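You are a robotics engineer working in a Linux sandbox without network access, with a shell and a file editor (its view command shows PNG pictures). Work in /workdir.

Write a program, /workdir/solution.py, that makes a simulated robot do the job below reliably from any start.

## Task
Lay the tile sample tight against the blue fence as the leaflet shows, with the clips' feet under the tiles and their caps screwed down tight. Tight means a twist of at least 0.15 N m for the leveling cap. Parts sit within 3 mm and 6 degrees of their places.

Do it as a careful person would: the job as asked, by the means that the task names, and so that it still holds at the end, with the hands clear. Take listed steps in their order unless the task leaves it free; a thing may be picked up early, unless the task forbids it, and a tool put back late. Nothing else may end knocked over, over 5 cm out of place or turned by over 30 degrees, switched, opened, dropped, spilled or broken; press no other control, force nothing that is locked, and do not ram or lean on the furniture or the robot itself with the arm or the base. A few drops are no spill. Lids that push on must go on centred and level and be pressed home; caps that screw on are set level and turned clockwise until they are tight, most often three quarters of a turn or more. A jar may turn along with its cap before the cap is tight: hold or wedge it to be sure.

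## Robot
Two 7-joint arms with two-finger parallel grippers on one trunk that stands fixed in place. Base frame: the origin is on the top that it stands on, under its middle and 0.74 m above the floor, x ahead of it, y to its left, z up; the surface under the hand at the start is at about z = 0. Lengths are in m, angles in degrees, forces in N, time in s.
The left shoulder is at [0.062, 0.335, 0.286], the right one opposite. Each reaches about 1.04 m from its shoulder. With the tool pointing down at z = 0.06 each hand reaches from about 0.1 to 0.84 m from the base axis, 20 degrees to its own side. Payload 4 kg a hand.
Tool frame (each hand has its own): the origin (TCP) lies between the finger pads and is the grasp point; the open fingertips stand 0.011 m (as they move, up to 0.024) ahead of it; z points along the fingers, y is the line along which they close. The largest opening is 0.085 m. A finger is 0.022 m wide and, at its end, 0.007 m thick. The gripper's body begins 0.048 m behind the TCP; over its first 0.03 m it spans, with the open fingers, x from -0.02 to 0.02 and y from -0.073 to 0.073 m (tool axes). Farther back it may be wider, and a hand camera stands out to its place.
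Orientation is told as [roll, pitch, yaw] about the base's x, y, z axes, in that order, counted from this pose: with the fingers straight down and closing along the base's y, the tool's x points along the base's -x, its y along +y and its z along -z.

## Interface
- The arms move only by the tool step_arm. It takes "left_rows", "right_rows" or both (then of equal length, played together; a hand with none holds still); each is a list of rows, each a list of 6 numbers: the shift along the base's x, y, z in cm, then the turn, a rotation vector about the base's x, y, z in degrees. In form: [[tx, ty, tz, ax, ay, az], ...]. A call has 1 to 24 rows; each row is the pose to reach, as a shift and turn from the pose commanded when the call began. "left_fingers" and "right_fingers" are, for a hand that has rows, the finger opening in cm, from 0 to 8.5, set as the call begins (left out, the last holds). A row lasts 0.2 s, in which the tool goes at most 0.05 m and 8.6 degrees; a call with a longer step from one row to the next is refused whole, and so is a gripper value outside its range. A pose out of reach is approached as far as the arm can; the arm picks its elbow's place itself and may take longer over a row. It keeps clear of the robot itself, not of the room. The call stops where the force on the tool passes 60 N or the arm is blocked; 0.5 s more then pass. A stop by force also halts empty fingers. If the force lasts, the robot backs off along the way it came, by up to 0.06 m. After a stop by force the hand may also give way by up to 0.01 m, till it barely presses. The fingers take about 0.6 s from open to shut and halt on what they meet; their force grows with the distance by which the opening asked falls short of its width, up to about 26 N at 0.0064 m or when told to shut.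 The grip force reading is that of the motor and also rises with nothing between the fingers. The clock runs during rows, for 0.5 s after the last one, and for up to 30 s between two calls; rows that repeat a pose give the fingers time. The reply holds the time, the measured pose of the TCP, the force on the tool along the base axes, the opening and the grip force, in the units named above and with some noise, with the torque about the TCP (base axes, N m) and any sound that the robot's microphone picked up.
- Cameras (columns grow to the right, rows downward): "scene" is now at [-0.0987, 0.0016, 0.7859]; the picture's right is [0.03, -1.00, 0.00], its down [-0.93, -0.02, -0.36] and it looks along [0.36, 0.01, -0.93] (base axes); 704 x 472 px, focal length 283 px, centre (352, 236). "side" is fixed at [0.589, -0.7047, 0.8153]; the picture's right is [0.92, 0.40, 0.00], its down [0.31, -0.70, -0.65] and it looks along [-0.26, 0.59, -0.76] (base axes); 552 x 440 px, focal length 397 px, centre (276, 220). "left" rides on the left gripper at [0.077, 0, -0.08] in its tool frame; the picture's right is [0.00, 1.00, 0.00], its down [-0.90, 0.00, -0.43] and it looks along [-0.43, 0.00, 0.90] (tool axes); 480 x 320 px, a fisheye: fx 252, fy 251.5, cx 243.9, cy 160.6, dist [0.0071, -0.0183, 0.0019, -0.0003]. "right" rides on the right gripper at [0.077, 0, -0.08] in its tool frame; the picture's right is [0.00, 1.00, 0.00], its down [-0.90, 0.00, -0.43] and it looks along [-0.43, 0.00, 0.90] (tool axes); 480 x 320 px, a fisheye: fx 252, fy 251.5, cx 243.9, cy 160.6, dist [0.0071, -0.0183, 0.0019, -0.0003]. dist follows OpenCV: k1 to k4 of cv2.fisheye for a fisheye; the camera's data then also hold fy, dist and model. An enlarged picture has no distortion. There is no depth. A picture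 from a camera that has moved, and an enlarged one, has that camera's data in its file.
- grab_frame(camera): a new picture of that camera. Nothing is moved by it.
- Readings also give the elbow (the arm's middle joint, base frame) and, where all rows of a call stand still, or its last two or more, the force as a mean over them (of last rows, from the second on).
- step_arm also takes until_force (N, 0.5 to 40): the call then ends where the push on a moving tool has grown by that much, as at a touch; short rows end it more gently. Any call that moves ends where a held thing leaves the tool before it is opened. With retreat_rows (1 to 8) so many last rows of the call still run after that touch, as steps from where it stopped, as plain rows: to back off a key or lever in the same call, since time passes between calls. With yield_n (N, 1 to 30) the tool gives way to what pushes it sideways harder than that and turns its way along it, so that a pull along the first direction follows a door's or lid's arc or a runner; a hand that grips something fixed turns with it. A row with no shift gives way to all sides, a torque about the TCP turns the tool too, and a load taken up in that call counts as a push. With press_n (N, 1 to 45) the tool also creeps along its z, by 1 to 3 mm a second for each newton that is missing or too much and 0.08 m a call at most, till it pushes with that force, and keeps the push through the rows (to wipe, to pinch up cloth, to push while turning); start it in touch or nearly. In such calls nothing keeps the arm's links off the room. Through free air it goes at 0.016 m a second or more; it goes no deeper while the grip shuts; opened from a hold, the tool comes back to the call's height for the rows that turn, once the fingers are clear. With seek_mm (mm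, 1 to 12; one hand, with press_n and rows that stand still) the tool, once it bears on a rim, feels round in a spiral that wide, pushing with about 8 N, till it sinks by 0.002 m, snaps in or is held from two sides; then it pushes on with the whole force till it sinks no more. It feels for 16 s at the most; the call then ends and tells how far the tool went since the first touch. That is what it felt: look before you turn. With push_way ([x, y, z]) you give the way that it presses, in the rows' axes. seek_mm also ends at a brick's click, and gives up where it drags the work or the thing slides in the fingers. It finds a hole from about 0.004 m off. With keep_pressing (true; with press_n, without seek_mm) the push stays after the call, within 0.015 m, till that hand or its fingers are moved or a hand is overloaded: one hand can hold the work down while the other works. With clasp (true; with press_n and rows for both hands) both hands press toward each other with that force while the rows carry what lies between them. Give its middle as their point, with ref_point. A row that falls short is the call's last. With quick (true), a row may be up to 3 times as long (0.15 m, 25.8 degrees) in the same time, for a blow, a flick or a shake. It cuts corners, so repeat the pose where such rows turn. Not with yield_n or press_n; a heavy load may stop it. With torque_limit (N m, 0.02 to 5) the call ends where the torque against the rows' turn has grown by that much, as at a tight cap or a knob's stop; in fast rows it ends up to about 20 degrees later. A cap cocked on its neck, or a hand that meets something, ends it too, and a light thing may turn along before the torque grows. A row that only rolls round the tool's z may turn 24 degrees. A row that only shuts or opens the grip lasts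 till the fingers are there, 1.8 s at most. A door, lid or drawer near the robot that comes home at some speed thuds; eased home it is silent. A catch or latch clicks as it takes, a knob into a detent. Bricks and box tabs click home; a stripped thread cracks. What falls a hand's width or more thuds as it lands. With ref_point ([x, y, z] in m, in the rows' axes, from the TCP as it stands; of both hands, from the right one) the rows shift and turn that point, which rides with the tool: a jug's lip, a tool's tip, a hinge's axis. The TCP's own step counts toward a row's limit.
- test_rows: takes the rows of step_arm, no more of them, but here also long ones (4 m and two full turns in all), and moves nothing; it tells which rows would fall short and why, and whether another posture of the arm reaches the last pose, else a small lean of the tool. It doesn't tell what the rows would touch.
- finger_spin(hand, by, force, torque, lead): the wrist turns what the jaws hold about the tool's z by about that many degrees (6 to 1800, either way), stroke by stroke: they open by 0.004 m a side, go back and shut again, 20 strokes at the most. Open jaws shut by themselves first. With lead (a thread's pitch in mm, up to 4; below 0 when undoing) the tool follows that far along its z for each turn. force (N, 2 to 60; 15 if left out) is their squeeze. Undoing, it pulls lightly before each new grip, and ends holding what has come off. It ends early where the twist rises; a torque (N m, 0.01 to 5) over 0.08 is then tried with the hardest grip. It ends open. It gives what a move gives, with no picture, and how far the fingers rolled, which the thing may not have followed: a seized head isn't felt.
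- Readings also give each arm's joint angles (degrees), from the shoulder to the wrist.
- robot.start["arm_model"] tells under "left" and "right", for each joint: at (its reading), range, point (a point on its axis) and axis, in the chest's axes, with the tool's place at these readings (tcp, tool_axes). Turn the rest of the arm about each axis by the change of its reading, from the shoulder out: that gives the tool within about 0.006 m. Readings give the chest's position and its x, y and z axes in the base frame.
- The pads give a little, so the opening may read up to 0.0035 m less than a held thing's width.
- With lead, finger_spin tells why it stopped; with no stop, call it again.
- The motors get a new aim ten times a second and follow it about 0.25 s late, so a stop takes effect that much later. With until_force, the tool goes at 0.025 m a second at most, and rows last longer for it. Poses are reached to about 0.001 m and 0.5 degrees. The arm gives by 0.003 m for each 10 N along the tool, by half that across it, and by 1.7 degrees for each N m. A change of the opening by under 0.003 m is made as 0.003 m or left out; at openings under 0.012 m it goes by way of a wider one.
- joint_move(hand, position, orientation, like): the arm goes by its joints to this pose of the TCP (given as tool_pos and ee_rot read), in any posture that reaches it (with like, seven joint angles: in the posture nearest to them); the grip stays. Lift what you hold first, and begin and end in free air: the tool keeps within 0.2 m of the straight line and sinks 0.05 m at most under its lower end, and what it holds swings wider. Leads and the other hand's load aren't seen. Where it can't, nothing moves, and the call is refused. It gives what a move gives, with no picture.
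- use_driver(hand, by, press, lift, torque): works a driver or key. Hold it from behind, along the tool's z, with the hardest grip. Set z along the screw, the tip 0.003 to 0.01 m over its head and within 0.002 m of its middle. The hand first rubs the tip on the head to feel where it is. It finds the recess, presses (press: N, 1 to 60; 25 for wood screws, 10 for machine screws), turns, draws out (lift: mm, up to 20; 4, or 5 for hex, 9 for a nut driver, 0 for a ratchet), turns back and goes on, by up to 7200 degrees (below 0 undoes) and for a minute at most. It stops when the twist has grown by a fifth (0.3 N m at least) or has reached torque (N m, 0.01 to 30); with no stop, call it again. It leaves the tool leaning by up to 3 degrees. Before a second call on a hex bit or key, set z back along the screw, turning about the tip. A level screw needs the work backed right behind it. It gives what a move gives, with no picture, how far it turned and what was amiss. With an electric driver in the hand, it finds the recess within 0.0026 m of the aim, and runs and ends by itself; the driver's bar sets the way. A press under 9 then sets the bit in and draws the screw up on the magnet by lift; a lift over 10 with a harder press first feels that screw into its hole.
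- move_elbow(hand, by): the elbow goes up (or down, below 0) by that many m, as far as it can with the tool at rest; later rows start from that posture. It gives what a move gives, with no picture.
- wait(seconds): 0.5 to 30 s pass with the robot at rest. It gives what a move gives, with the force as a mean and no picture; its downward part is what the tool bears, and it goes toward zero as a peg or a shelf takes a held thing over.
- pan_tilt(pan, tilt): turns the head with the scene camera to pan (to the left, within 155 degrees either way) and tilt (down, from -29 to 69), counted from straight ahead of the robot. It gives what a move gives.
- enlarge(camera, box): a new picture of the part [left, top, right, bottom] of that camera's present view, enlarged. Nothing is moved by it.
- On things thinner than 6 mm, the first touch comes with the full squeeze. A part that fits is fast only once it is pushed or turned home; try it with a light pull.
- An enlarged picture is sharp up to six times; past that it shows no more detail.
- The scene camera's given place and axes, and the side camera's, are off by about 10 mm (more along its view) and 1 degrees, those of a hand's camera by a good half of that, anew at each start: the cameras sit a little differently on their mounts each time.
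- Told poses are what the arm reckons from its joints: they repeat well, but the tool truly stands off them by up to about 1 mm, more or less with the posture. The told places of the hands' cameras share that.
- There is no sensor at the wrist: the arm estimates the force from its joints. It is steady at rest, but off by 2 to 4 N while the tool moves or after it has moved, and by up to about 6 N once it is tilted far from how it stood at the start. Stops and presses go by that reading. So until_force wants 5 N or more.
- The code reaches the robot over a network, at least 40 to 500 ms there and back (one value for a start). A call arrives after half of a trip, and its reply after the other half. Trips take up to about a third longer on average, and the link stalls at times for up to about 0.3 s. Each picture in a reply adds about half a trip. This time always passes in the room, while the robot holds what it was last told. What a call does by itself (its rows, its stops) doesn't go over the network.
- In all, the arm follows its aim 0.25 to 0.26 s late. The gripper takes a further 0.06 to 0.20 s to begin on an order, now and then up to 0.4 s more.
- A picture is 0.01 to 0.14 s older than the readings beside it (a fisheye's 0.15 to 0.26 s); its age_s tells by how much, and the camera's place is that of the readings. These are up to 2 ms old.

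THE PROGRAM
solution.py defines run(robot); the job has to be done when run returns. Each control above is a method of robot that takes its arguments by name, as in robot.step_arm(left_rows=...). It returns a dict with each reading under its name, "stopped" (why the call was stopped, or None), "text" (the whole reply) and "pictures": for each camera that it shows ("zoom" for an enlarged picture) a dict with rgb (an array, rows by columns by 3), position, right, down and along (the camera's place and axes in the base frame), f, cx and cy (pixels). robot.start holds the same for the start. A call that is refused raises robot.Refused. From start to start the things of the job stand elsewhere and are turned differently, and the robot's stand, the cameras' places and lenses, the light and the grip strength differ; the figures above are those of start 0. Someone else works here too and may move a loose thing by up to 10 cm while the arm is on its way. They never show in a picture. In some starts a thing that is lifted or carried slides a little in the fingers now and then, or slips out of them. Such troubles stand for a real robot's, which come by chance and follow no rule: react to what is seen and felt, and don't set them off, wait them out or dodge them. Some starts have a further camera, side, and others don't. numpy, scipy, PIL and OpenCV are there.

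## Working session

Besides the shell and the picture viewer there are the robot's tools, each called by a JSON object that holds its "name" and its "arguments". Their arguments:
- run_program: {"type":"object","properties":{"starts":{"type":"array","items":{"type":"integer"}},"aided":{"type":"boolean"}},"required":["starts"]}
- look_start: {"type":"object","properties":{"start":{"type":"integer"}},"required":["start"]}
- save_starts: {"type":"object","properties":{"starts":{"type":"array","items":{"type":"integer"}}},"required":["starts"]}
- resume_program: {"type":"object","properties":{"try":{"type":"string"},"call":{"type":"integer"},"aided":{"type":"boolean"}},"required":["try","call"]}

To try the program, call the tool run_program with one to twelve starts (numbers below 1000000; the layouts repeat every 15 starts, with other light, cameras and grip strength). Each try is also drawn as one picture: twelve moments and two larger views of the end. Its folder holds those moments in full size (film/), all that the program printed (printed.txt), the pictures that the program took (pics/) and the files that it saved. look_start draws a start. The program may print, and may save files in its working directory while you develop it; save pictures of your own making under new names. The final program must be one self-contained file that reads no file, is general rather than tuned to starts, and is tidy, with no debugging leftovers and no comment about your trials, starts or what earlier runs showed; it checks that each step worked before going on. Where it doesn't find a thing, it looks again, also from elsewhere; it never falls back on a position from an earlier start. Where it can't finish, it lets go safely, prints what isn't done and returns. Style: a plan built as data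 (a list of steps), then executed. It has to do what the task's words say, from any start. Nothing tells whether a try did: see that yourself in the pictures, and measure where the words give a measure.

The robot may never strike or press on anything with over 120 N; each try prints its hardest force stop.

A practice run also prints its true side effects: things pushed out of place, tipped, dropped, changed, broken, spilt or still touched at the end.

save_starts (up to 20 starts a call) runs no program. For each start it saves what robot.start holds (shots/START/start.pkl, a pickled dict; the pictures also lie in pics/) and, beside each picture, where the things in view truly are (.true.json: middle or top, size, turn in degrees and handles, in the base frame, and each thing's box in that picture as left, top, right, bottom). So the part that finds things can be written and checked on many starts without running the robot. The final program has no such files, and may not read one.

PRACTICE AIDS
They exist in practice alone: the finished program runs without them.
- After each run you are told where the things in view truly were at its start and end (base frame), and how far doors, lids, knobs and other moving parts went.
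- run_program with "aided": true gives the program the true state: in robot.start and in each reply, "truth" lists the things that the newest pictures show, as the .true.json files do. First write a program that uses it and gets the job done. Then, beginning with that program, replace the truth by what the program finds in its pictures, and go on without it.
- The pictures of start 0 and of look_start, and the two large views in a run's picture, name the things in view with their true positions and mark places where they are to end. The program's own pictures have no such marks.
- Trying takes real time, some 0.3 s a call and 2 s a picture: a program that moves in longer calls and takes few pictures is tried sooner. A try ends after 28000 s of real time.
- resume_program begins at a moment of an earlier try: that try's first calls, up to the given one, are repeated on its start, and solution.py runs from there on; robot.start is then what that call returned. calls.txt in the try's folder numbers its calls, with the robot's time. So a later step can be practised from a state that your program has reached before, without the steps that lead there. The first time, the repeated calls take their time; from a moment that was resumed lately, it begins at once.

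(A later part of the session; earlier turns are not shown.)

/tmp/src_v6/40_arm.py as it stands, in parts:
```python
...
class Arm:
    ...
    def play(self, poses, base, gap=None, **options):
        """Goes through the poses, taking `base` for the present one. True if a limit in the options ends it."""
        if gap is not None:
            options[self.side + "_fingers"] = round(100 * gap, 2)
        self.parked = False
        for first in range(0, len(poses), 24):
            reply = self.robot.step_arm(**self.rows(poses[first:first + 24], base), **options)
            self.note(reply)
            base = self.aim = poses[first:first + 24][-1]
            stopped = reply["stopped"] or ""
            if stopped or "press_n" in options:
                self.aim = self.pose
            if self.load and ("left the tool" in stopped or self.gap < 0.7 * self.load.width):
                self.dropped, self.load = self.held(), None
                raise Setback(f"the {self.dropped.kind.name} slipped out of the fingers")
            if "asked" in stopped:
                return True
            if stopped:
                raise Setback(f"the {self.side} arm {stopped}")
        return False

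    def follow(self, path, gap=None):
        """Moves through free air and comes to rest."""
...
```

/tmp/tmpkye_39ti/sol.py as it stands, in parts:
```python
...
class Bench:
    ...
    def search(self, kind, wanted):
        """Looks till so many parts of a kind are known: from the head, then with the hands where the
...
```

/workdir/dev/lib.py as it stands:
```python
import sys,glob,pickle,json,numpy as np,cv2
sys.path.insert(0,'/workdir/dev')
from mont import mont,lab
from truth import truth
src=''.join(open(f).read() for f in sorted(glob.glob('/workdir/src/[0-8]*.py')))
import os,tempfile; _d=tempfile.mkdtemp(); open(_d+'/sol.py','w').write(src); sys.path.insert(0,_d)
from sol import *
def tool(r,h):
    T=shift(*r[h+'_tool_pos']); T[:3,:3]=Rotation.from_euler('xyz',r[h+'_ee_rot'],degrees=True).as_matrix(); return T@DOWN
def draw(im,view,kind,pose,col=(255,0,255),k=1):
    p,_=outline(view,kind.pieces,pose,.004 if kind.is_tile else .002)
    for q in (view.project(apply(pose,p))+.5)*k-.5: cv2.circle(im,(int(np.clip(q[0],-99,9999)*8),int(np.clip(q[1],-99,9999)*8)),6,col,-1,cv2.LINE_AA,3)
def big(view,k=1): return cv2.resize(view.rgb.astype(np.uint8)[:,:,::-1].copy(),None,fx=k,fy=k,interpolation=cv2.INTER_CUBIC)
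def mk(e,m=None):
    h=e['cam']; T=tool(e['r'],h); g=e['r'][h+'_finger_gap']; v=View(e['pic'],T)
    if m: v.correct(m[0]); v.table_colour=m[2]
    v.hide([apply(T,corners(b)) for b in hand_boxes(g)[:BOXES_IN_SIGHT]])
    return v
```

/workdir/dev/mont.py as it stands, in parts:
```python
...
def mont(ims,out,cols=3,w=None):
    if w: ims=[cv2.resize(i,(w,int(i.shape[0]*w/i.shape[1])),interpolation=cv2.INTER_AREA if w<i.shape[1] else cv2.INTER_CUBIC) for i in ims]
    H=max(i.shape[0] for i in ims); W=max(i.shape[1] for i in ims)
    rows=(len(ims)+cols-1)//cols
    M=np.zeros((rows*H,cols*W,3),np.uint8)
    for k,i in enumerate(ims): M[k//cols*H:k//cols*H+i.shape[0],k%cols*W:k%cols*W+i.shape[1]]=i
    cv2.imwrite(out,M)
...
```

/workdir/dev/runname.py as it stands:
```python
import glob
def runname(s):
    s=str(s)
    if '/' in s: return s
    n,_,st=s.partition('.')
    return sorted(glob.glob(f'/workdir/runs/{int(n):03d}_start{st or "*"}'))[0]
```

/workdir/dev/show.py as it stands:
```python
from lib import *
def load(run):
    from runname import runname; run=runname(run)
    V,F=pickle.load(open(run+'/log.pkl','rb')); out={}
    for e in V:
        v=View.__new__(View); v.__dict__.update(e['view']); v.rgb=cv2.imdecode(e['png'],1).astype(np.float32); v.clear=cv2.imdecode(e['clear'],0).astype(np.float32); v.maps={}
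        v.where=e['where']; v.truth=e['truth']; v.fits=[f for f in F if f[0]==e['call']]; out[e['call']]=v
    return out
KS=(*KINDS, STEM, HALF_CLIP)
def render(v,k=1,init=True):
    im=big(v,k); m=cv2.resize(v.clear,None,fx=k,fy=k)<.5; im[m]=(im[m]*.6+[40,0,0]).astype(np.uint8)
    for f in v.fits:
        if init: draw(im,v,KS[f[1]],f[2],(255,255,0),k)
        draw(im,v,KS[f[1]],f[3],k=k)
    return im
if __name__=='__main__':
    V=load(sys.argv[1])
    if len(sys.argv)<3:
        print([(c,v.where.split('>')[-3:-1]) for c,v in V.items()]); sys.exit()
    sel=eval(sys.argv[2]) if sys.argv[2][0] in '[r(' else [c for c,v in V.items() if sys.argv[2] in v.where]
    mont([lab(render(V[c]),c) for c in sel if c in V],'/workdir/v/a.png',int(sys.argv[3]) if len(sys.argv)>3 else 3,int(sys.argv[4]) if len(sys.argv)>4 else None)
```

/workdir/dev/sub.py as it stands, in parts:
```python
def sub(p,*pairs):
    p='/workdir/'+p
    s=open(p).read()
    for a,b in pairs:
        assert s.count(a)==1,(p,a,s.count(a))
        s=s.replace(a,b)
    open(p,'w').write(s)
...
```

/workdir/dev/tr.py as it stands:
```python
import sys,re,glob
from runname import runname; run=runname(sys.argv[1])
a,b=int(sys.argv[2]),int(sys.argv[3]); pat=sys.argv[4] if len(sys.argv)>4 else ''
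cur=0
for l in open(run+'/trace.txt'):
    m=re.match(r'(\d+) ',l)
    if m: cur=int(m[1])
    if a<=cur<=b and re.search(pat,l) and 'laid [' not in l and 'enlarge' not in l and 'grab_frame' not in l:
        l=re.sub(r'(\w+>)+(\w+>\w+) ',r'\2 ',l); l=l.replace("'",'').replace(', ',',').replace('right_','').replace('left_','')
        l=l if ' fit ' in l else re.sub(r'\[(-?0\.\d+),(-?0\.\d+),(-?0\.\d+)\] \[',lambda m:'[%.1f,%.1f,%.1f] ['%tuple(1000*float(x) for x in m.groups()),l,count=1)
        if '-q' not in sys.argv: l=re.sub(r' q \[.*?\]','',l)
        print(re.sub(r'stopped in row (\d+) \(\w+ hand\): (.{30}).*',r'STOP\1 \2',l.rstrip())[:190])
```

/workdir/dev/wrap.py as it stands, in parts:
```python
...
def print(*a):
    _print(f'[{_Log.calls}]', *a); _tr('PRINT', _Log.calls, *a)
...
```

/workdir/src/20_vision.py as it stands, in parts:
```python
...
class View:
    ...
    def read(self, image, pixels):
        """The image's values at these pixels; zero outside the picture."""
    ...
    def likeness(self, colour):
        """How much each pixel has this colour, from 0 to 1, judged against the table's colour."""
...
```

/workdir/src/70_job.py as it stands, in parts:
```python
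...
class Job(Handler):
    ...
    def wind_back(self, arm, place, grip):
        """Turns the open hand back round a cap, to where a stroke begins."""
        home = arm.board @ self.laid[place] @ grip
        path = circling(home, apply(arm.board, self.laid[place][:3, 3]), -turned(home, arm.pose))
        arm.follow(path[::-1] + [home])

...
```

```bash
cd /workdir && cat > /tmp/t.py <<'E'
import sys; sys.path.insert(0,'/workdir/dev')
from show import *
V=load('42.43')
ims=[]
for c in (237,243,261):
    v=V[c]; ims+= [lab(big(v),c), lab(render(v),c), lab(cv2.cvtColor((v.likeness('sharp yellow')*255).astype(np.uint8),cv2.COLOR_GRAY2BGR),c)]
mont(ims,'/workdir/v/a.png',3,480)
print([t for t in V[243].truth if 'clip' in t['name']])
E
python3 /tmp/t.py
```

```text
[{'name': 'leveling clip', 'centre': [0.459, 0.194, 0.035], 'size': [0.022, 0.036, 0.046], 'yaw': -135.0, 'tilt': 0, 'foot_top_z': [0.012, 0.058]}, {'name': 'leveling clip', 'centre': [0.318, 0.159, 0.095], 'size': [0.022, 0.036, 0.046], 'yaw': 45.0, 'tilt': 0, 'foot_top_z': [0.072, 0.118]}, {'name': 'leveling clip', 'centre': [0.371, 0.106, 0.035], 'size': [0.022, 0.036, 0.046], 'yaw': 45.0, 'tilt': 0, 'foot_top_z': [0.012, 0.058]}, {'name': 'leveling clip', 'centre': [0.422, 0.232, 0.035], 'size': [0.022, 0.036, 0.046], 'yaw': -135.0, 'tilt': 0, 'foot_top_z': [0.012, 0.058]}]
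```

View /workdir/v/a.png

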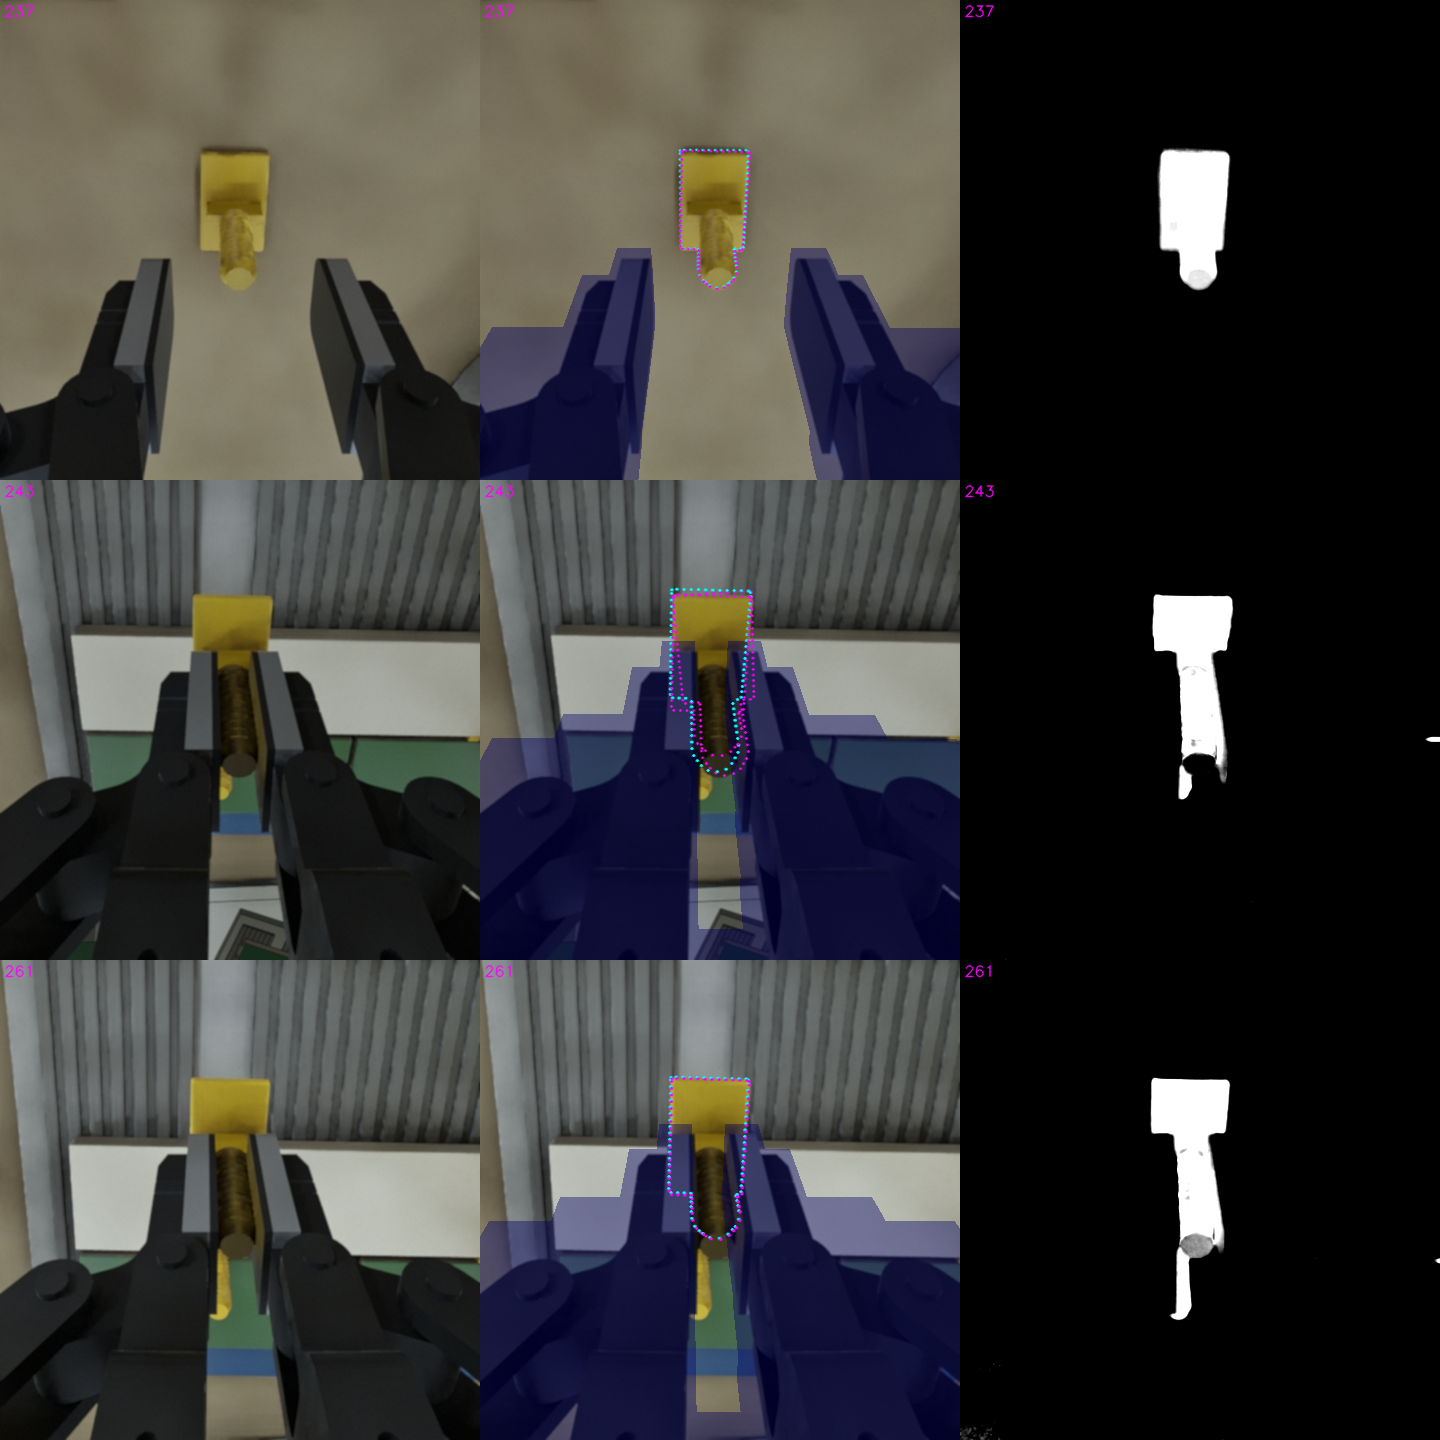

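```bash
cd /workdir && cat > /tmp/s.py <<'E'
import glob,re
n=0
for f in sorted(glob.glob('/workdir/runs/*/trace.txt')):
    L=open(f).read().split('\n')
    for i,l in enumerate(L):
        if 'carry>close_view' in l and i+2<len(L) and 'fit clip' in L[i+1] and 'fit clip' in L[i+2] and 'err' in L[i+1]:
            a,b=(float(re.search(r'agree (\S+)',x)[1]) for x in L[i+1:i+3]); n+=1
            tt=int(L[i+1].split('/')[-1])
            if b>a+.15 or (tt>2 and 'put_aside' not in l) or max(a,b)<.6:
                print(f.split('/')[3],l.split()[0],'aside' if 'put_aside' in l else '', '|',re.sub(r'.*agree (\S+).*err (.*)',r'\1 \2',L[i+1]),'|',re.sub(r'.*agree (\S+).*err (.*)',r'\1 \2',L[i+2]))
print(n)
E
python3 /tmp/s.py; cat dev/regress.py
```

```text
026_start2 232  | 0.81 [1.2, -0.5, -0.9] yaw -6.5 tilt 0.3/1 | 1.00 [2.8, -0.2, -2.3] yaw -1.4 tilt 1.1/1
026_start3 277 aside | 0.77 [-0.7, 0.0, -0.1] yaw -6.7 tilt 0.2/0 | 1.00 [-1.0, -0.5, -0.6] yaw -0.4 tilt 0.1/0
028_start12 141  | 0.84 [0.3, 0.1, 1.4] yaw -0.2 tilt 0.3/0 | 1.00 [-0.6, -0.2, -0.7] yaw -0.1 tilt 1.0/0
029_start3 178  | 0.81 [-0.0, 0.6, -0.1] yaw -5.9 tilt 0.1/0 | 1.00 [-0.4, -0.1, -0.6] yaw -1.5 tilt 1.4/0
030_start1 292 aside | 0.71 [1.9, 1.2, 1.3] yaw 1.8 tilt 79.9/97 | 1.00 [0.3, -0.1, -1.2] yaw 1.8 tilt 83.2/97
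030_start1 428 aside | 0.74 [0.5, -0.3, 1.0] yaw -1.7 tilt 14.0/13 | 0.93 [0.5, 0.4, -0.3] yaw -1.5 tilt 12.8/13
030_start8 140  | 0.63 [-0.2, 1.4, -0.6] yaw -9.1 tilt 0.2/0 | 0.98 [-0.4, 0.4, -1.5] yaw -1.8 tilt 0.8/0
030_start9 287  | 0.62 [-0.7, 1.2, -0.4] yaw -8.3 tilt 0.3/0 | 0.92 [-2.4, -0.9, -3.2] yaw -0.6 tilt 0.6/0
032_start0 330 aside | 0.61 [-0.2, 1.3, 2.3] yaw -1.0 tilt 6.8/5 | 0.86 [-0.2, 0.2, 1.5] yaw -3.0 tilt 3.9/5
032_start0 369  | 0.84 [-0.4, 0.6, -0.3] yaw -0.1 tilt 0.2/0 | 1.00 [-0.7, 0.6, -1.7] yaw -0.5 tilt 1.5/0
032_start11 171 aside | 0.64 [0.9, 1.4, 4.7] yaw -21.1 tilt 79.8/100 | 0.84 [0.7, -0.2, 0.3] yaw -22.0 tilt 79.8/100
032_start4 298 aside | 0.76 [-0.6, -0.2, -2.3] yaw 1.9 tilt 7.0/8 | 1.00 [-0.3, 0.0, -2.9] yaw 0.3 tilt 8.6/8
033_start10 276  | 0.25 [-0.8, -1.8, -0.7] yaw -20.6 tilt 0.2/0 | 0.86 [0.5, -1.2, -1.1] yaw -1.3 tilt 0.5/0
033_start11 298 aside | 0.62 [0.3, -0.4, 0.9] yaw 9.9 tilt 6.8/6 | 0.84 [0.4, 0.1, 0.1] yaw 6.0 tilt 5.6/6
033_start11 302 aside | 0.69 [0.5, 0.2, -0.2] yaw 5.7 tilt 6.9/7 | 0.96 [0.6, 0.6, -1.9] yaw -0.8 tilt 7.2/7
033_start13 173 aside | 0.68 [0.4, -0.1, -1.1] yaw 0.3 tilt 14.1/13 | 1.00 [0.1, -0.3, -1.0] yaw 0.4 tilt 12.4/13
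033_start13 254 aside | 0.00 [1.5, -1.8, 2.1] yaw -37.7 tilt 80.2/100 | 0.00 [1.5, -1.8, 2.1] yaw -37.7 tilt 80.2/100
033_start4 271 aside | 0.77 [0.2, -0.4, 0.6] yaw -0.1 tilt 14.0/13 | 0.97 [0.2, 0.2, -0.2] yaw -2.4 tilt 12.8/13
040_start39 208 aside | 0.84 [0.7, 0.6, 1.2] yaw -0.4 tilt 0.2/0 | 1.00 [0.1, -0.2, -1.1] yaw -0.2 tilt 0.9/0
040_start47 222  | 0.76 [0.5, 0.3, -0.1] yaw 0.3 tilt 0.3/0 | 0.97 [1.5, -2.5, -3.2] yaw 0.6 tilt 2.0/0
042_start43 243  | 0.71 [1.4, 2.8, 0.0] yaw 5.7 tilt 0.2/0 | 0.93 [-1.3, 3.1, 0.3] yaw -0.4 tilt 9.5/0
042_start43 261  | 0.93 [-0.9, 2.6, 0.9] yaw -0.3 tilt 0.0/8 | 0.93 [-1.2, 2.8, 1.7] yaw -0.5 tilt 0.7/8
042_start43 284  | 0.90 [-0.5, 2.8, 0.3] yaw -0.3 tilt 0.3/7 | 0.85 [-1.1, 3.4, 1.4] yaw -0.4 tilt 2.0/7
267
# re-runs the logged fits with the present code
from show import *
import collections
KN={'short green floor tile':GREEN,'long cream floor tile':CREAM,'leveling clip':CLIP,'leveling cap':CAP}
st=collections.defaultdict(list)
for run in sys.argv[2:]:
    for c,v in load(run).items():
        w=v.where.split('>'); w=next((x for x in ('inspect_tiles','take','carry','look','overview','reach_cap','set_clip') if x in w),w[-1])
        for _,k,p0,p1,ag,si,a,kw in v.fits:
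            kind=KS[k]
            if sys.argv[1] not in kind.name or not v.truth: continue
            r=fit([v],kind,p0,*a,**kw); m=apply(r.pose,kind.middle)
            T=[t for t in v.truth if t['name'] in KN and KN[t['name']].name==kind.name]
            e=min([np.linalg.norm((t['centre']-m)[:2]) for t in T],default=9)
            ok=e<(.004 if w!='overview' else .008)
            st[w,kind.name,ok].append((r.agreement,r.good))
            if (ok and w not in('look','overview') and r.agreement<min(.7,ag-.1)) or (not ok and r.good and e<.1 and abs(apply(r.pose,kind.middle)[2]-min(T,key=lambda t:np.linalg.norm(t['centre']-m))['centre'][2])<.008): print(run,c,w,kind.name,'ok' if ok else 'FALSE',round(e*1000,1),'was %.2f now %.2f sight %.2f'%(ag,r.agreement,r.in_sight))
for k in sorted(st): a=np.array(st[k]); print(k,len(a),'good %.2f'%a[:,1].mean(),np.percentile(a[:,0],[0,5,25,50,95]).round(2))
```

```bash
cd /workdir && cat > /tmp/e.py <<'E'
import sys; sys.path.insert(0,'/workdir/dev')
from sub import sub
sub('src/40_arm.py',('''            if stopped or "press_n" in options:''','''            if stopped:'''))
sub('src/70_job.py',('''        arm.follow(path[::-1] + [home])''','''        arm.play(path[::-1] + [home, home], arm.aim)        # the cap may have drawn the hand off its aim'''))
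E
python3 /tmp/e.py && ./build.sh
```

```text
(no output)
```

{"name": "run_program", "arguments": {"starts": [49,251,246,206,241], "aided": true}}

```text
start 49: the program ran to its end; ended at 1299 s after 813 calls; force stops 0; side effects: none; picture: runs/046_start49/film.png
truly, at the start (base frame, m): short green floor tile middle [0.184, 0.232, 0.005], turned 62.0 degrees; short green floor tile middle [0.205, 0.374, 0.005], turned 9.0 degrees; short green floor tile middle [0.346, 0.187, 0.005], turned -116.0 degrees; short green floor tile middle [0.349, 0.38, 0.005], turned -83.0 degrees; long cream floor tile middle [0.493, 0.334, 0.005], turned 78.0 degrees; leveling clip middle [0.275, -0.267, 0.023], turned 59.0 degrees; leveling clip middle [0.273, -0.364, 0.023], turned -101.0 degrees; leveling clip middle [0.172, -0.409, 0.023], turned -115.0 degrees; leveling clip middle [0.303, -0.487, 0.023], turned 123.0 degrees; leveling cap middle [0.361, -0.277, 0.014], turned -35.0 degrees; leveling cap middle [0.162, -0.276, 0.014], turned 1.0 degrees; leveling cap middle [0.477, -0.39, 0.014], turned -144.0 degrees; leveling cap middle [0.358, -0.388, 0.014], turned 29.0 degrees; tile leaflet middle [0.557, -0.097, 0.133], turned -102.0 degrees
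truly, at the end (base frame, m): short green floor tile middle [0.258, 0.013, 0.02], turned 90.0 degrees; short green floor tile middle [0.258, -0.112, 0.02], turned -90.0 degrees; short green floor tile middle [0.363, 0.013, 0.02], turned 90.0 degrees; short green floor tile middle [0.363, -0.112, 0.02], turned 90.0 degrees; long cream floor tile middle [0.311, -0.05, 0.02], turned -90.0 degrees; leveling clip middle [0.284, 0.012, 0.036], turned -91.0 degrees; leveling clip middle [0.337, -0.113, 0.036], turned -91.0 degrees; leveling clip middle [0.284, -0.113, 0.036], turned -91.0 degrees; leveling clip middle [0.337, 0.012, 0.036], turned -91.0 degrees; leveling cap middle [0.337, -0.113, 0.039], turned 142.0 degrees; leveling cap middle [0.284, -0.113, 0.039], turned 59.0 degrees; leveling cap middle [0.337, 0.012, 0.039], turned 77.0 degrees; leveling cap middle [0.284, 0.012, 0.039], turned -122.0 degrees
[581] twists [0.02, 0.01, 0.0, 0.01, 0.02, 0.06, 0.03, 0.08, 0.18, 0.08, 0.17, 0.08, 0.3, 0.3, 0.28]
[653] twists [0.01, 0.02, 0.01, 0.02, 0.03, 0.04, 0.04, 0.03, 0.17, 0.23, 0.16, 0.28, 0.29, 0.28]
[726] twists [0.01, -0.06, 0.03, 0.02, 0.03, 0.04, 0.14, -0.06, 0.07, 0.2, 0.15, 0.32, 0.31]
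[792] twists [0.07, -0.18, 0.06, 0.1, 0.08, 0.02, 0.18, 0.18, 0.28, 0.21, 0.24, 0.35]
[813] The sample is laid and its caps are tight.
calls 813 sim 1298.5 real 1687 MB 229

start 251: the program ran to its end; ended at 1347 s after 780 calls; force stops 0; side effects: none; picture: runs/046_start251/film.png
truly, at the start (base frame, m): short green floor tile middle [0.085, 0.153, 0.005], turned -5.0 degrees; short green floor tile middle [0.201, 0.476, 0.005], turned -52.0 degrees; short green floor tile middle [0.255, 0.307, 0.005], turned -78.0 degrees; short green floor tile middle [0.335, 0.467, 0.005], turned -82.0 degrees; long cream floor tile middle [0.419, 0.427, 0.005], turned -88.0 degrees; leveling clip middle [0.111, -0.164, 0.023], turned 31.0 degrees; leveling clip middle [0.216, -0.23, 0.023], turned 42.0 degrees; leveling clip middle [0.329, -0.303, 0.023], turned -147.0 degrees; leveling clip middle [0.319, -0.387, 0.023], turned -51.0 degrees; leveling cap middle [0.441, -0.117, 0.014], turned -157.0 degrees; leveling cap middle [0.354, -0.244, 0.014], turned -97.0 degrees; leveling cap middle [0.497, -0.208, 0.014], turned -126.0 degrees; leveling cap middle [0.451, -0.414, 0.014], turned -165.0 degrees; tile leaflet middle [0.612, 0.105, 0.133], turned -96.0 degrees
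truly, at the end (base frame, m): short green floor tile middle [0.363, -0.012, 0.02], turned 90.0 degrees; short green floor tile middle [0.258, -0.013, 0.02], turned 90.0 degrees; short green floor tile middle [0.258, 0.112, 0.02], turned -90.0 degrees; short green floor tile middle [0.363, 0.112, 0.02], turned 90.0 degrees; long cream floor tile middle [0.311, 0.05, 0.02], turned 90.0 degrees; leveling clip middle [0.284, 0.113, 0.036], turned -92.0 degrees; leveling clip middle [0.285, -0.013, 0.036], turned 87.0 degrees; leveling clip middle [0.337, 0.113, 0.036], turned -91.0 degrees; leveling clip middle [0.337, -0.012, 0.036], turned 90.0 degrees; leveling cap middle [0.337, 0.113, 0.039], turned -114.0 degrees; leveling cap middle [0.285, -0.013, 0.039], turned 97.0 degrees; leveling cap middle [0.284, 0.113, 0.039], turned 95.0 degrees; leveling cap middle [0.337, -0.012, 0.039], turned 77.0 degrees
[572] twists [-0.02, 0.02, 0.0, 0.03, 0.03, 0.19, 0.17, 0.21, 0.14, 0.34, 0.28, 0.28]
[622] twists [0.02, 0.04, 0.03, 0.04, 0.02, 0.03, 0.19, 0.26, 0.25, 0.32]
[692] twists [0.01, 0.05, 0.02, 0.03, 0.03, 0.06, 0.11, 0.12, 0.15, 0.25, 0.24, 0.15, 0.25, 0.41]
[761] twists [0.09, 0.03, 0.02, 0.01, 0.05, 0.23, 0.18, 0.25, 0.37]
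[780] The sample is laid and its caps are tight.
calls 780 sim 1346.8 real 1647 MB 227

start 246: the program ran to its end; ended at 1326 s after 825 calls; force stops 0; side effects: none; picture: runs/046_start246/film.png
truly, at the start (base frame, m): short green floor tile middle [0.309, 0.423, 0.005], turned 91.0 degrees; short green floor tile middle [0.485, 0.527, 0.005], turned -137.0 degrees; short green floor tile middle [0.615, 0.372, 0.005], turned -113.0 degrees; short green floor tile middle [0.672, 0.612, 0.005], turned 121.0 degrees; long cream floor tile middle [0.75, 0.343, 0.005], turned 37.0 degrees; leveling clip middle [0.179, 0.072, 0.023], turned -55.0 degrees; leveling clip middle [0.054, 0.076, 0.023], turned 109.0 degrees; leveling clip middle [0.103, -0.156, 0.023], turned -82.0 degrees; leveling clip middle [0.086, -0.084, 0.023], turned 139.0 degrees; leveling cap middle [0.298, -0.012, 0.014], turned -173.0 degrees; leveling cap middle [0.277, -0.165, 0.014], turned -141.0 degrees; leveling cap middle [0.266, -0.082, 0.014], turned -75.0 degrees; leveling cap middle [0.023, -0.224, 0.014], turned 27.0 degrees; tile leaflet middle [0.603, -0.053, 0.133], turned -141.0 degrees
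truly, at the end (base frame, m): short green floor tile middle [0.314, 0.162, 0.02], turned 45.0 degrees; short green floor tile middle [0.389, 0.088, 0.02], turned -135.0 degrees; short green floor tile middle [0.403, 0.25, 0.02], turned 45.0 degrees; short green floor tile middle [0.478, 0.176, 0.02], turned -135.0 degrees; long cream floor tile middle [0.396, 0.169, 0.02], turned 45.0 degrees; leveling clip middle [0.459, 0.195, 0.036], turned 44.0 degrees; leveling clip middle [0.333, 0.143, 0.036], turned -138.0 degrees; leveling clip middle [0.371, 0.106, 0.036], turned 44.0 degrees; leveling clip middle [0.422, 0.232, 0.036], turned -136.0 degrees; leveling cap middle [0.459, 0.195, 0.039], turned -59.0 degrees; leveling cap middle [0.422, 0.232, 0.039], turned 81.0 degrees; leveling cap middle [0.371, 0.106, 0.039], turned 115.0 degrees; leveling cap middle [0.333, 0.143, 0.039], turned -21.0 degrees; shirt leaflet middle [0.609, -0.819, 0.133], turned 135.0 degrees
[561] twists [0.03, 0.01, 0.03, -0.04, 0.05, -0.03, 0.27, 0.13, 0.27, 0.36, 0.35]
[647] twists [-0.01, 0.02, 0.05, 0.03, 0.06, 0.09, -0.01, 0.09, 0.04, 0.25, 0.2, 0.08, 0.31, 0.23, 0.24]
[716] twists [0.06, 0.02, 0.02, 0.05, 0.02, 0.1, 0.14, 0.19, 0.18, 0.14, 0.26, 0.24, 0.38]
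[804] twists [0.0, -0.02, 0.02, -0.01, -0.06, 0.0, 0.04, 0.28, 0.32, 0.3]
[825] The sample is laid and its caps are tight.
calls 825 sim 1326.2 real 1701 MB 227

start 206: the program ran to its end; ended at 1268 s after 783 calls; force stops 0; side effects: none; picture: runs/046_start206/film.png
truly, at the start (base frame, m): short green floor tile middle [0.085, 0.153, 0.005], turned -5.0 degrees; short green floor tile middle [0.201, 0.476, 0.005], turned -52.0 degrees; short green floor tile middle [0.254, 0.307, 0.005], turned -78.0 degrees; short green floor tile middle [0.335, 0.467, 0.005], turned -82.0 degrees; long cream floor tile middle [0.419, 0.428, 0.005], turned -88.0 degrees; leveling clip middle [0.111, -0.164, 0.023], turned 31.0 degrees; leveling clip middle [0.217, -0.23, 0.023], turned 42.0 degrees; leveling clip middle [0.329, -0.303, 0.023], turned -147.0 degrees; leveling clip middle [0.319, -0.386, 0.023], turned -51.0 degrees; leveling cap middle [0.441, -0.116, 0.014], turned -157.0 degrees; leveling cap middle [0.354, -0.244, 0.014], turned -97.0 degrees; leveling cap middle [0.497, -0.208, 0.014], turned -126.0 degrees; leveling cap middle [0.451, -0.414, 0.014], turned -165.0 degrees; tile leaflet middle [0.612, 0.105, 0.133], turned -96.0 degrees
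truly, at the end (base frame, m): short green floor tile middle [0.363, -0.012, 0.02], turned 90.0 degrees; short green floor tile middle [0.258, -0.013, 0.02], turned 90.0 degrees; short green floor tile middle [0.258, 0.113, 0.02], turned -90.0 degrees; short green floor tile middle [0.363, 0.113, 0.02], turned 90.0 degrees; long cream floor tile middle [0.311, 0.05, 0.02], turned 90.0 degrees; leveling clip middle [0.284, 0.113, 0.036], turned 88.0 degrees; leveling clip middle [0.285, -0.012, 0.036], turned 87.0 degrees; leveling clip middle [0.337, 0.113, 0.036], turned -90.0 degrees; leveling clip middle [0.337, -0.012, 0.036], turned 90.0 degrees; leveling cap middle [0.337, 0.113, 0.039], turned -126.0 degrees; leveling cap middle [0.285, -0.012, 0.039], turned 108.0 degrees; leveling cap middle [0.284, 0.113, 0.039], turned 82.0 degrees; leveling cap middle [0.337, -0.012, 0.039], turned 42.0 degrees
[268] Setback in "lay green tile 1 of the last row": the green tile lies askew in the hand.
[583] twists [0.0, 0.07, 0.06, 0.0, 0.04, 0.1, 0.18, 0.18, 0.33, 0.17, 0.43]
[642] twists [0.01, 0.09, 0.03, 0.02, -0.06, -0.01, 0.17, 0.25, 0.21, 0.42]
[698] twists [0.0, 0.03, 0.06, 0.01, 0.03, 0.33, 0.26, 0.33]
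[764] twists [0.03, 0.02, 0.01, 0.05, 0.03, 0.04, 0.04, 0.4, 0.26, 0.25]
[783] The sample is laid and its caps are tight.
calls 783 sim 1268.1 real 1612 MB 228

start 241: the program ran to its end; ended at 1604 s after 843 calls; force stops 0; side effects: none; picture: runs/046_start241/film.png
truly, at the start (base frame, m): short green floor tile middle [0.161, 0.368, 0.005], turned -107.0 degrees; short green floor tile middle [0.168, 0.567, 0.005], turned -8.0 degrees; short green floor tile middle [0.287, 0.42, 0.005], turned -143.0 degrees; short green floor tile middle [0.332, 0.593, 0.005], turned -83.0 degrees; long cream floor tile middle [0.417, 0.481, 0.005], turned -94.0 degrees; leveling clip middle [0.179, -0.042, 0.023], turned 144.0 degrees; leveling clip middle [0.079, -0.011, 0.023], turned -159.0 degrees; leveling clip middle [0.269, -0.192, 0.023], turned 0.0 degrees; leveling clip middle [0.151, -0.266, 0.023], turned -96.0 degrees; leveling cap middle [0.325, -0.054, 0.014], turned 151.0 degrees; leveling cap middle [0.256, -0.139, 0.014], turned 88.0 degrees; leveling cap middle [0.359, -0.209, 0.014], turned 51.0 degrees; leveling cap middle [0.433, -0.138, 0.014], turned 73.0 degrees; tile leaflet middle [0.588, 0.123, 0.133], turned -84.0 degrees
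truly, at the end (base frame, m): short green floor tile middle [0.258, 0.088, 0.02], turned 90.0 degrees; short green floor tile middle [0.257, 0.213, 0.02], turned -90.0 degrees; short green floor tile middle [0.363, 0.088, 0.02], turned 90.0 degrees; short green floor tile middle [0.363, 0.213, 0.02], turned 90.0 degrees; long cream floor tile middle [0.311, 0.15, 0.02], turned 90.0 degrees; leveling clip middle [0.337, 0.212, 0.036], turned 89.0 degrees; leveling clip middle [0.284, 0.087, 0.036], turned -93.0 degrees; leveling clip middle [0.337, 0.087, 0.036], turned 88.0 degrees; leveling clip middle [0.284, 0.212, 0.036], turned -93.0 degrees; leveling cap middle [0.337, 0.212, 0.039], turned -139.0 degrees; leveling cap middle [0.284, 0.087, 0.039], turned -73.0 degrees; leveling cap middle [0.284, 0.212, 0.039], turned -122.0 degrees; leveling cap middle [0.337, 0.087, 0.039], turned -118.0 degrees
[591] twists [-0.08, 0.02, -0.05, 0.02, 0.01, 0.02, 0.14, 0.24, 0.33, 0.32]
[676] twists [0.24, 0.14, 0.08, 0.02, 0.02, -0.19, 0.01, 0.05, 0.04, 0.02, 0.03, 0.03, -0.06, 0.04, 0.54, 0.34, 0.15, 0.5, 0.33, 0.62]
[737] twists [0.03, 0.02, 0.01, -0.05, 0.04, 0.04, 0.04, 0.1, 0.17, 0.29, 0.12, 0.25, 0.23, 0.37]
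[816] twists [-0.01, 0.02, 0.03, 0.01, -0.06, 0.19, 0.03, -0.03, 0.2, 0.13, 0.21, 0.09, 0.14, 0.28, 0.17, 0.55]
[843] The sample is laid and its caps are tight.
calls 843 sim 1604.0 real 1978 MB 229
```

```bash
cd /workdir; grep -l -i "crack" runs/*/trace.txt; python3 dev/tr.py 46.206 255 285 | cut -c1-200; python3 dev/tr.py 46.241 655 676 | cut -c1-200
```

```text
256 380s L travel>follow 2 {fingers: 2.07} [285.3,-12.1,95.9] [0.0,0.1,180.0] F [0.5,-0.4,-1.3] Tz -0.14 g 0.0212
    fit clip agree 0.98 sight 1.00 moved [-0.9,-0.0,0.0] [0.0,0.0,0.3] err [0.3,-0.4,0.0] yaw 0.4 tilt 0.0/0
===== step 8 lay green tile 1 of the last row call 257 t 380 real 345
259 384s L travel>follow 13 {fingers: 6.8} [262.4,269.2,103.9] [-0.1,-23.7,102.6] F [0.2,-0.1,0.3] Tz 0.01 g 0.0677
TAKE 260 left (gr,[0.254,0.307,0.005]) lean 24 slant 24 width 0.0496 opening 0.068 direct True
261 386s L take>follow 6 {fingers: 6.8} [256.2,298.2,35.0] [0.2,-24.2,102.5] F [0.1,-0.5,1.2] Tz -0.05 g 0.0677
    fit green tile agree 0.55 sight 1.00 moved [0.5,0.1,0.0] [0.0,0.0,-0.3] err [0.7,0.0,0.0] yaw 0.3 tilt 0.0/0
263 388s L lower>bear 3 {until_force: 6.0} [255.3,302.7,25.3] [0.2,-24.2,102.5] F [0.6,0.3,1.8] Tz 0.15 g 0.0677
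264 389s L take>fingers 1 {fingers: 0} [255.4,302.6,25.5] [0.2,-24.2,102.5] F [0.7,0.7,1.7] Tz 0.13 g 0.0497
265 391s L glide>follow 5  [262.6,270.6,97.9] [0.2,-24.1,102.5] F [-0.1,-0.1,-2.1] Tz -0.14 g 0.0497
267 393s L travel>follow 6  [222.3,104.5,97.2] [0.0,-24.3,90.2] F [0.2,1.2,-0.7] Tz -0.04 g 0.0497
    fit green tile agree 0.57 sight 0.71 moved [-0.5,0.2,-0.0] [-0.1,-0.0,-0.0] err [-0.1,0.2,-0.3] yaw -0.1 tilt 0.2/0
    fit green tile agree 0.72 sight 0.72 moved [-0.1,1.0,-1.1] [-0.0,-0.0,0.0] err [0.3,1.1,-1.4] yaw -0.1 tilt 0.2/0
PRINT 268 Setback in "lay green tile 1 of the last row": the green tile lies askew in the hand.
===== recover call 268 t 393 real 359
270 396s L travel>follow 7  [119.6,-84.8,97.5] [0.6,-24.2,90.0] F [1.5,0.7,-0.7] Tz 0.07 g 0.0497
    fit green tile agree 0.84 sight 0.72 moved [0.0,0.2,-0.1] [-0.1,-0.0,0.0] err [0.5,-0.1,-0.1] yaw -0.0 tilt 0.4/0
    fit green tile agree 0.84 sight 0.72 moved [-0.0,1.2,-1.2] [0.1,0.0,-0.0] err [0.4,0.9,-1.2] yaw -0.0 tilt 0.4/0
272 398s L glide>follow 5  [120.0,-84.9,50.2] [0.0,-24.3,90.3] F [2.3,0.8,0.3] Tz 0.23 g 0.0497
273 400s L lower>bear 8 {until_force: 6.0} [120.3,-85.5,25.3] [0.0,-24.3,90.3] F [1.7,1.0,4.2] Tz 0.29 g 0.0497 STOP8 the force on the tool changed 
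274 401s L lower>bear 1  [120.3,-85.3,25.7] [0.0,-24.3,90.3] F [1.4,0.4,1.2] Tz 0.28 g 0.0497
275 402s L lower>bear 2 {until_force: 6.0} [120.4,-85.7,25.3] [0.1,-24.3,90.3] F [0.9,0.4,2.3] Tz 0.2 g 0.0497 STOP2 the force on the tool changed 
276 403s L release>fingers 1 {fingers: 6.77} [120.6,-84.5,25.4] [0.1,-24.3,90.3] F [1.0,0.4,2.2] Tz 0.16 g 0.068
277 405s L glide>follow 5  [121.1,-83.9,92.1] [0.1,-24.2,90.3] F [1.4,1.5,0.4] Tz -0.02 g 0.068
===== step 8 lay green tile 1 of the last row call 277 t 405 real 370
279 407s L travel>follow 5 {fingers: 6.8} [119.9,-79.8,100.0] [0.2,0.1,90.0] F [2.4,0.8,-0.6] Tz -0.08 g 0.068
TAKE 280 left (gr,[0.12,-0.081,0.005]) lean 0 slant 0 width 0.0496 opening 0.068 direct True
281 409s L take>follow 6 {fingers: 6.8} [120.4,-80.5,32.6] [0.2,0.0,90.0] F [0.1,0.4,-0.9] Tz 0.04 g 0.068
    fit green tile agree 1.00 sight 1.00 moved [-0.1,0.1,0.0] [0.0,0.0,-0.1] err [0.2,0.2,0.0] yaw 0.0 tilt 0.0/0
283 411s L lower>bear 3 {until_force: 6.0} [120.7,-81.4,21.8] [0.2,0.0,90.0] F [-0.1,0.0,0.2] Tz 0.11 g 0.0677
284 412s L take>fingers 1 {fingers: 0} [120.4,-81.1,23.2] [-0.1,0.0,89.9] F [0.0,0.0,1.7] Tz -0.1 g 0.0497
285 414s L glide>follow 5  [120.6,-80.8,95.2] [-0.2,0.0,90.0] F [-0.1,-0.2,-3.0] Tz -0.13 g 0.0497
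655 1281s L tighten>screw 2  [336.9,86.7,59.8] [-0.1,-0.2,-164.4] F [0.2,1.5,-1.3] Tz 0.31 g 0.0264
656 1282s L tighten>fingers 1 {fingers: 3.73} [336.9,86.7,59.7] [-0.1,-0.2,-164.6] F [0.9,1.5,-1.0] Tz 0.27 g 0.0372
657 1283s L tighten>fingers 1 {fingers: 0} [336.9,86.7,59.8] [-0.1,-0.2,-164.6] F [0.9,1.4,-1.1] Tz 0.26 g 0.0264
658 1289s L tighten>screw 24 {torque_limit: 0.15} [336.8,86.7,59.7] [-0.1,-0.4,136.1] F [-4.3,-1.3,1.6] Tz 0.08 g 0.0264
659 1290s L tighten>screw 2  [336.8,86.7,59.7] [0.0,-0.2,133.2] F [-3.1,-0.1,1.9] Tz 0.58 g 0.0264
660 1292s L tighten>fingers 1 {fingers: 3.73} [337.9,86.8,58.8] [0.0,-0.2,132.6] F [-0.9,-0.4,0.6] Tz 0.04 g 0.0372
661 1293s L tighten>fingers 1 {fingers: 0} [337.5,86.2,60.0] [0.3,-0.2,132.6] F [-0.8,-1.7,0.6] Tz 0.16 g 0.0264
662 1294s L tighten>screw 2  [337.5,86.2,59.9] [0.1,-0.2,131.0] F [-1.6,-3.6,0.6] Tz 0.37 g 0.0264
663 1296s L tighten>fingers 1 {fingers: 3.73} [337.4,86.2,59.8] [0.1,-0.3,130.9] F [-0.8,-0.5,-0.6] Tz 0.03 g 0.0372
664 1298s L tighten>fingers 1 {fingers: 0} [337.4,86.2,59.9] [0.1,-0.3,130.9] F [-0.7,-0.5,0.2] Tz 0.06 g 0.0264
665 1299s L tighten>screw 2  [337.2,86.1,59.9] [0.1,-0.2,129.3] F [-0.4,-3.5,-0.9] Tz 0.19 g 0.0264
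666 1300s L tighten>fingers 1 {fingers: 3.73} [337.2,87.2,59.1] [0.1,-0.2,128.6] F [-0.2,0.3,-2.1] Tz 0.04 g 0.0372
667 1302s L tighten>fingers 1 {fingers: 0} [336.9,86.7,59.3] [0.2,-0.2,128.7] F [-2.0,0.5,0.5] Tz 0.11 g 0.0264
668 1303s L tighten>screw 2  [336.9,86.7,59.3] [0.1,-0.1,126.4] F [-2.0,-0.4,-0.3] Tz 0.56 g 0.0264
669 1304s L tighten>fingers 1 {fingers: 3.73} [337.8,86.9,59.1] [0.1,-0.1,125.8] F [0.5,0.8,-1.6] Tz 0.06 g 0.0372
670 1306s L tighten>fingers 1 {fingers: 0} [337.3,86.3,59.3] [0.2,-0.1,125.8] F [-0.3,-0.5,-0.7] Tz 0.05 g 0.0264
671 1307s L tighten>screw 2  [337.1,86.3,59.3] [0.0,0.1,124.6] F [-0.2,-1.5,-0.8] Tz 0.49 g 0.0269
672 1309s L tighten>fingers 1 {fingers: 3.73} [337.9,86.8,59.7] [-0.3,-0.3,123.5] F [0.7,1.1,-1.1] Tz 0.16 g 0.0377
673 1310s L tighten>fingers 1 {fingers: 0} [337.0,86.2,59.6] [-0.1,-0.3,123.5] F [-2.9,-1.3,-0.6] Tz 0.0 g 0.0269
674 1311s L tighten>screw 2  [336.9,86.2,59.6] [0.0,-0.1,122.4] F [-0.8,-1.0,-2.6] Tz 0.47 g 0.0269
675 1313s L tighten>fingers 1 {fingers: 3.73} [337.4,86.8,59.5] [-0.1,-0.1,121.6] F [0.7,1.3,-2.1] Tz -0.15 g 0.0377
676 1314s L glide>follow 3  [337.4,87.3,94.9] [-0.1,-0.1,121.6] F [-0.1,0.6,-1.4] Tz 0.0 g 0.0377
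PRINT 676 twists [0.24,0.14,0.08,0.02,0.02,-0.19,0.01,0.05,0.04,0.02,0.03,0.03,-0.06,0.04,0.54,0.34,0.15,0.5,0.33,0.62]
```

View /workdir/runs/046_start241/film.png

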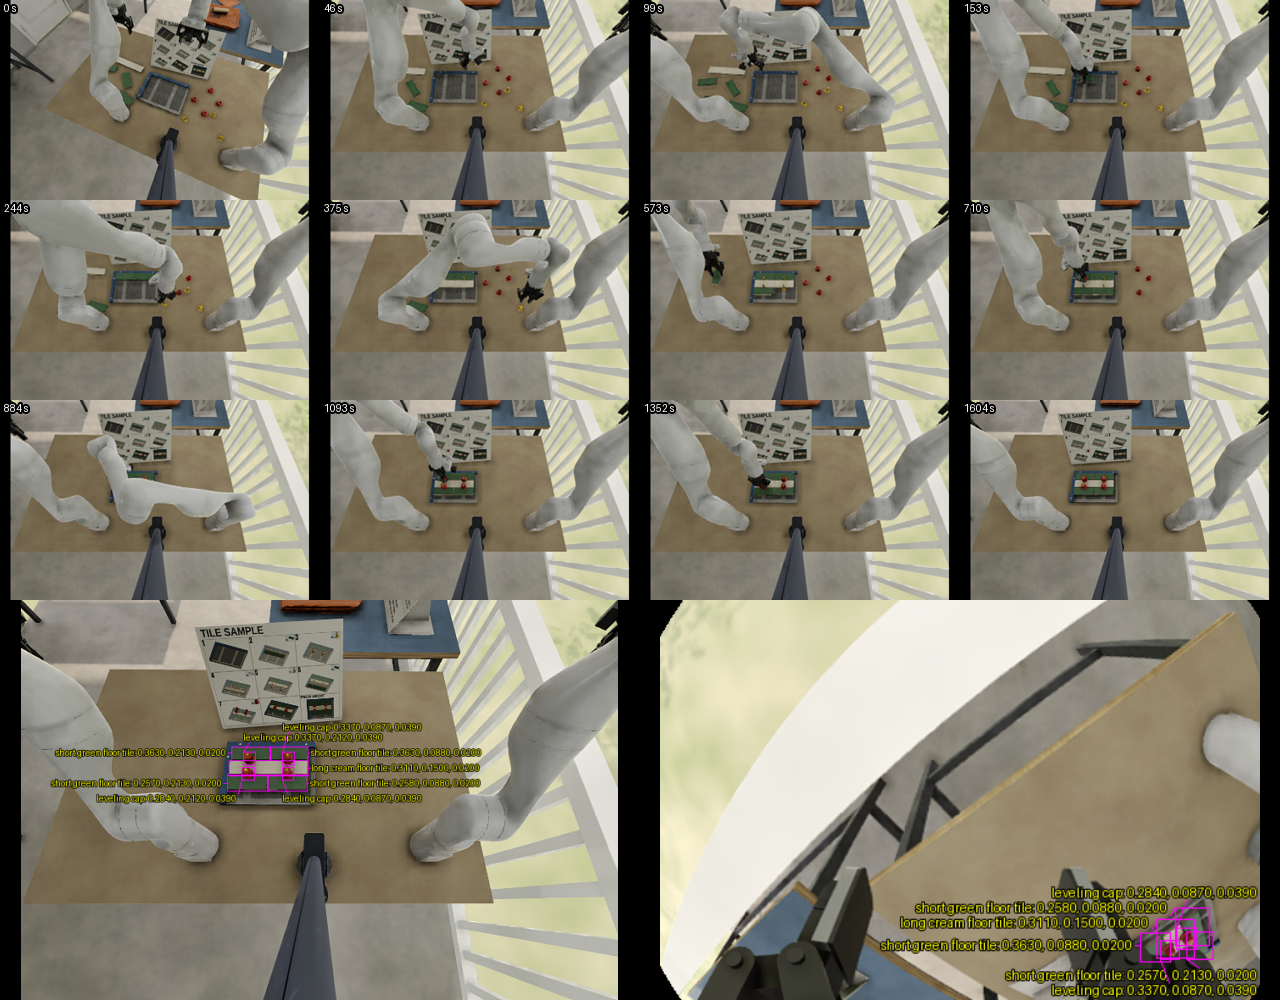

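```bash
cd /workdir && cat > /tmp/t.py <<'E'
import sys; sys.path.insert(0,'/workdir/dev')
from show import *
V=load('46.206')
ims=[]
for c in (260,262,268):
    v=V[c]; print(v.table_colour); ims+= [lab(np.clip(big(v)*2.,0,255).astype(np.uint8),c), lab(render(v),c), lab(cv2.cvtColor((v.likeness('green')*255).astype(np.uint8),cv2.COLOR_GRAY2BGR),c)]
mont(ims,'/workdir/v/a.png',3,480)
E
python3 /tmp/t.py; python3 dev/regress.py tile 46.206 46.241 46.49 46.251 46.246 | tail -30
```

```text
[101.       85.91504  65.     ]
[101.       85.91504  65.     ]
[101.       85.91504  65.     ]
('carry', 'cream tile', np.True_) 10 good 1.00 [0.97 0.98 0.99 0.99 1.  ]
('carry', 'green tile', np.True_) 46 good 0.98 [0.57 0.71 0.85 0.96 1.  ]
('inspect_tiles', 'cream tile', np.True_) 55 good 1.00 [0.99 0.99 1.   1.   1.  ]
('inspect_tiles', 'green tile', np.True_) 220 good 1.00 [0.93 0.98 1.   1.   1.  ]
('look', 'cream tile', np.True_) 9 good 1.00 [0.93 0.95 0.99 1.   1.  ]
('look', 'green tile', np.False_) 2 good 1.00 [0.66 0.66 0.66 0.66 0.67]
('look', 'green tile', np.True_) 34 good 1.00 [0.88 0.93 0.97 0.99 1.  ]
('overview', 'cream tile', np.True_) 5 good 1.00 [0.99 0.99 0.99 1.   1.  ]
('overview', 'green tile', np.True_) 17 good 1.00 [0.7  0.85 0.99 1.   1.  ]
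('take', 'cream tile', np.True_) 5 good 1.00 [0.99 0.99 1.   1.   1.  ]
('take', 'green tile', np.True_) 22 good 0.95 [0.55 0.91 0.96 0.99 1.  ]
```

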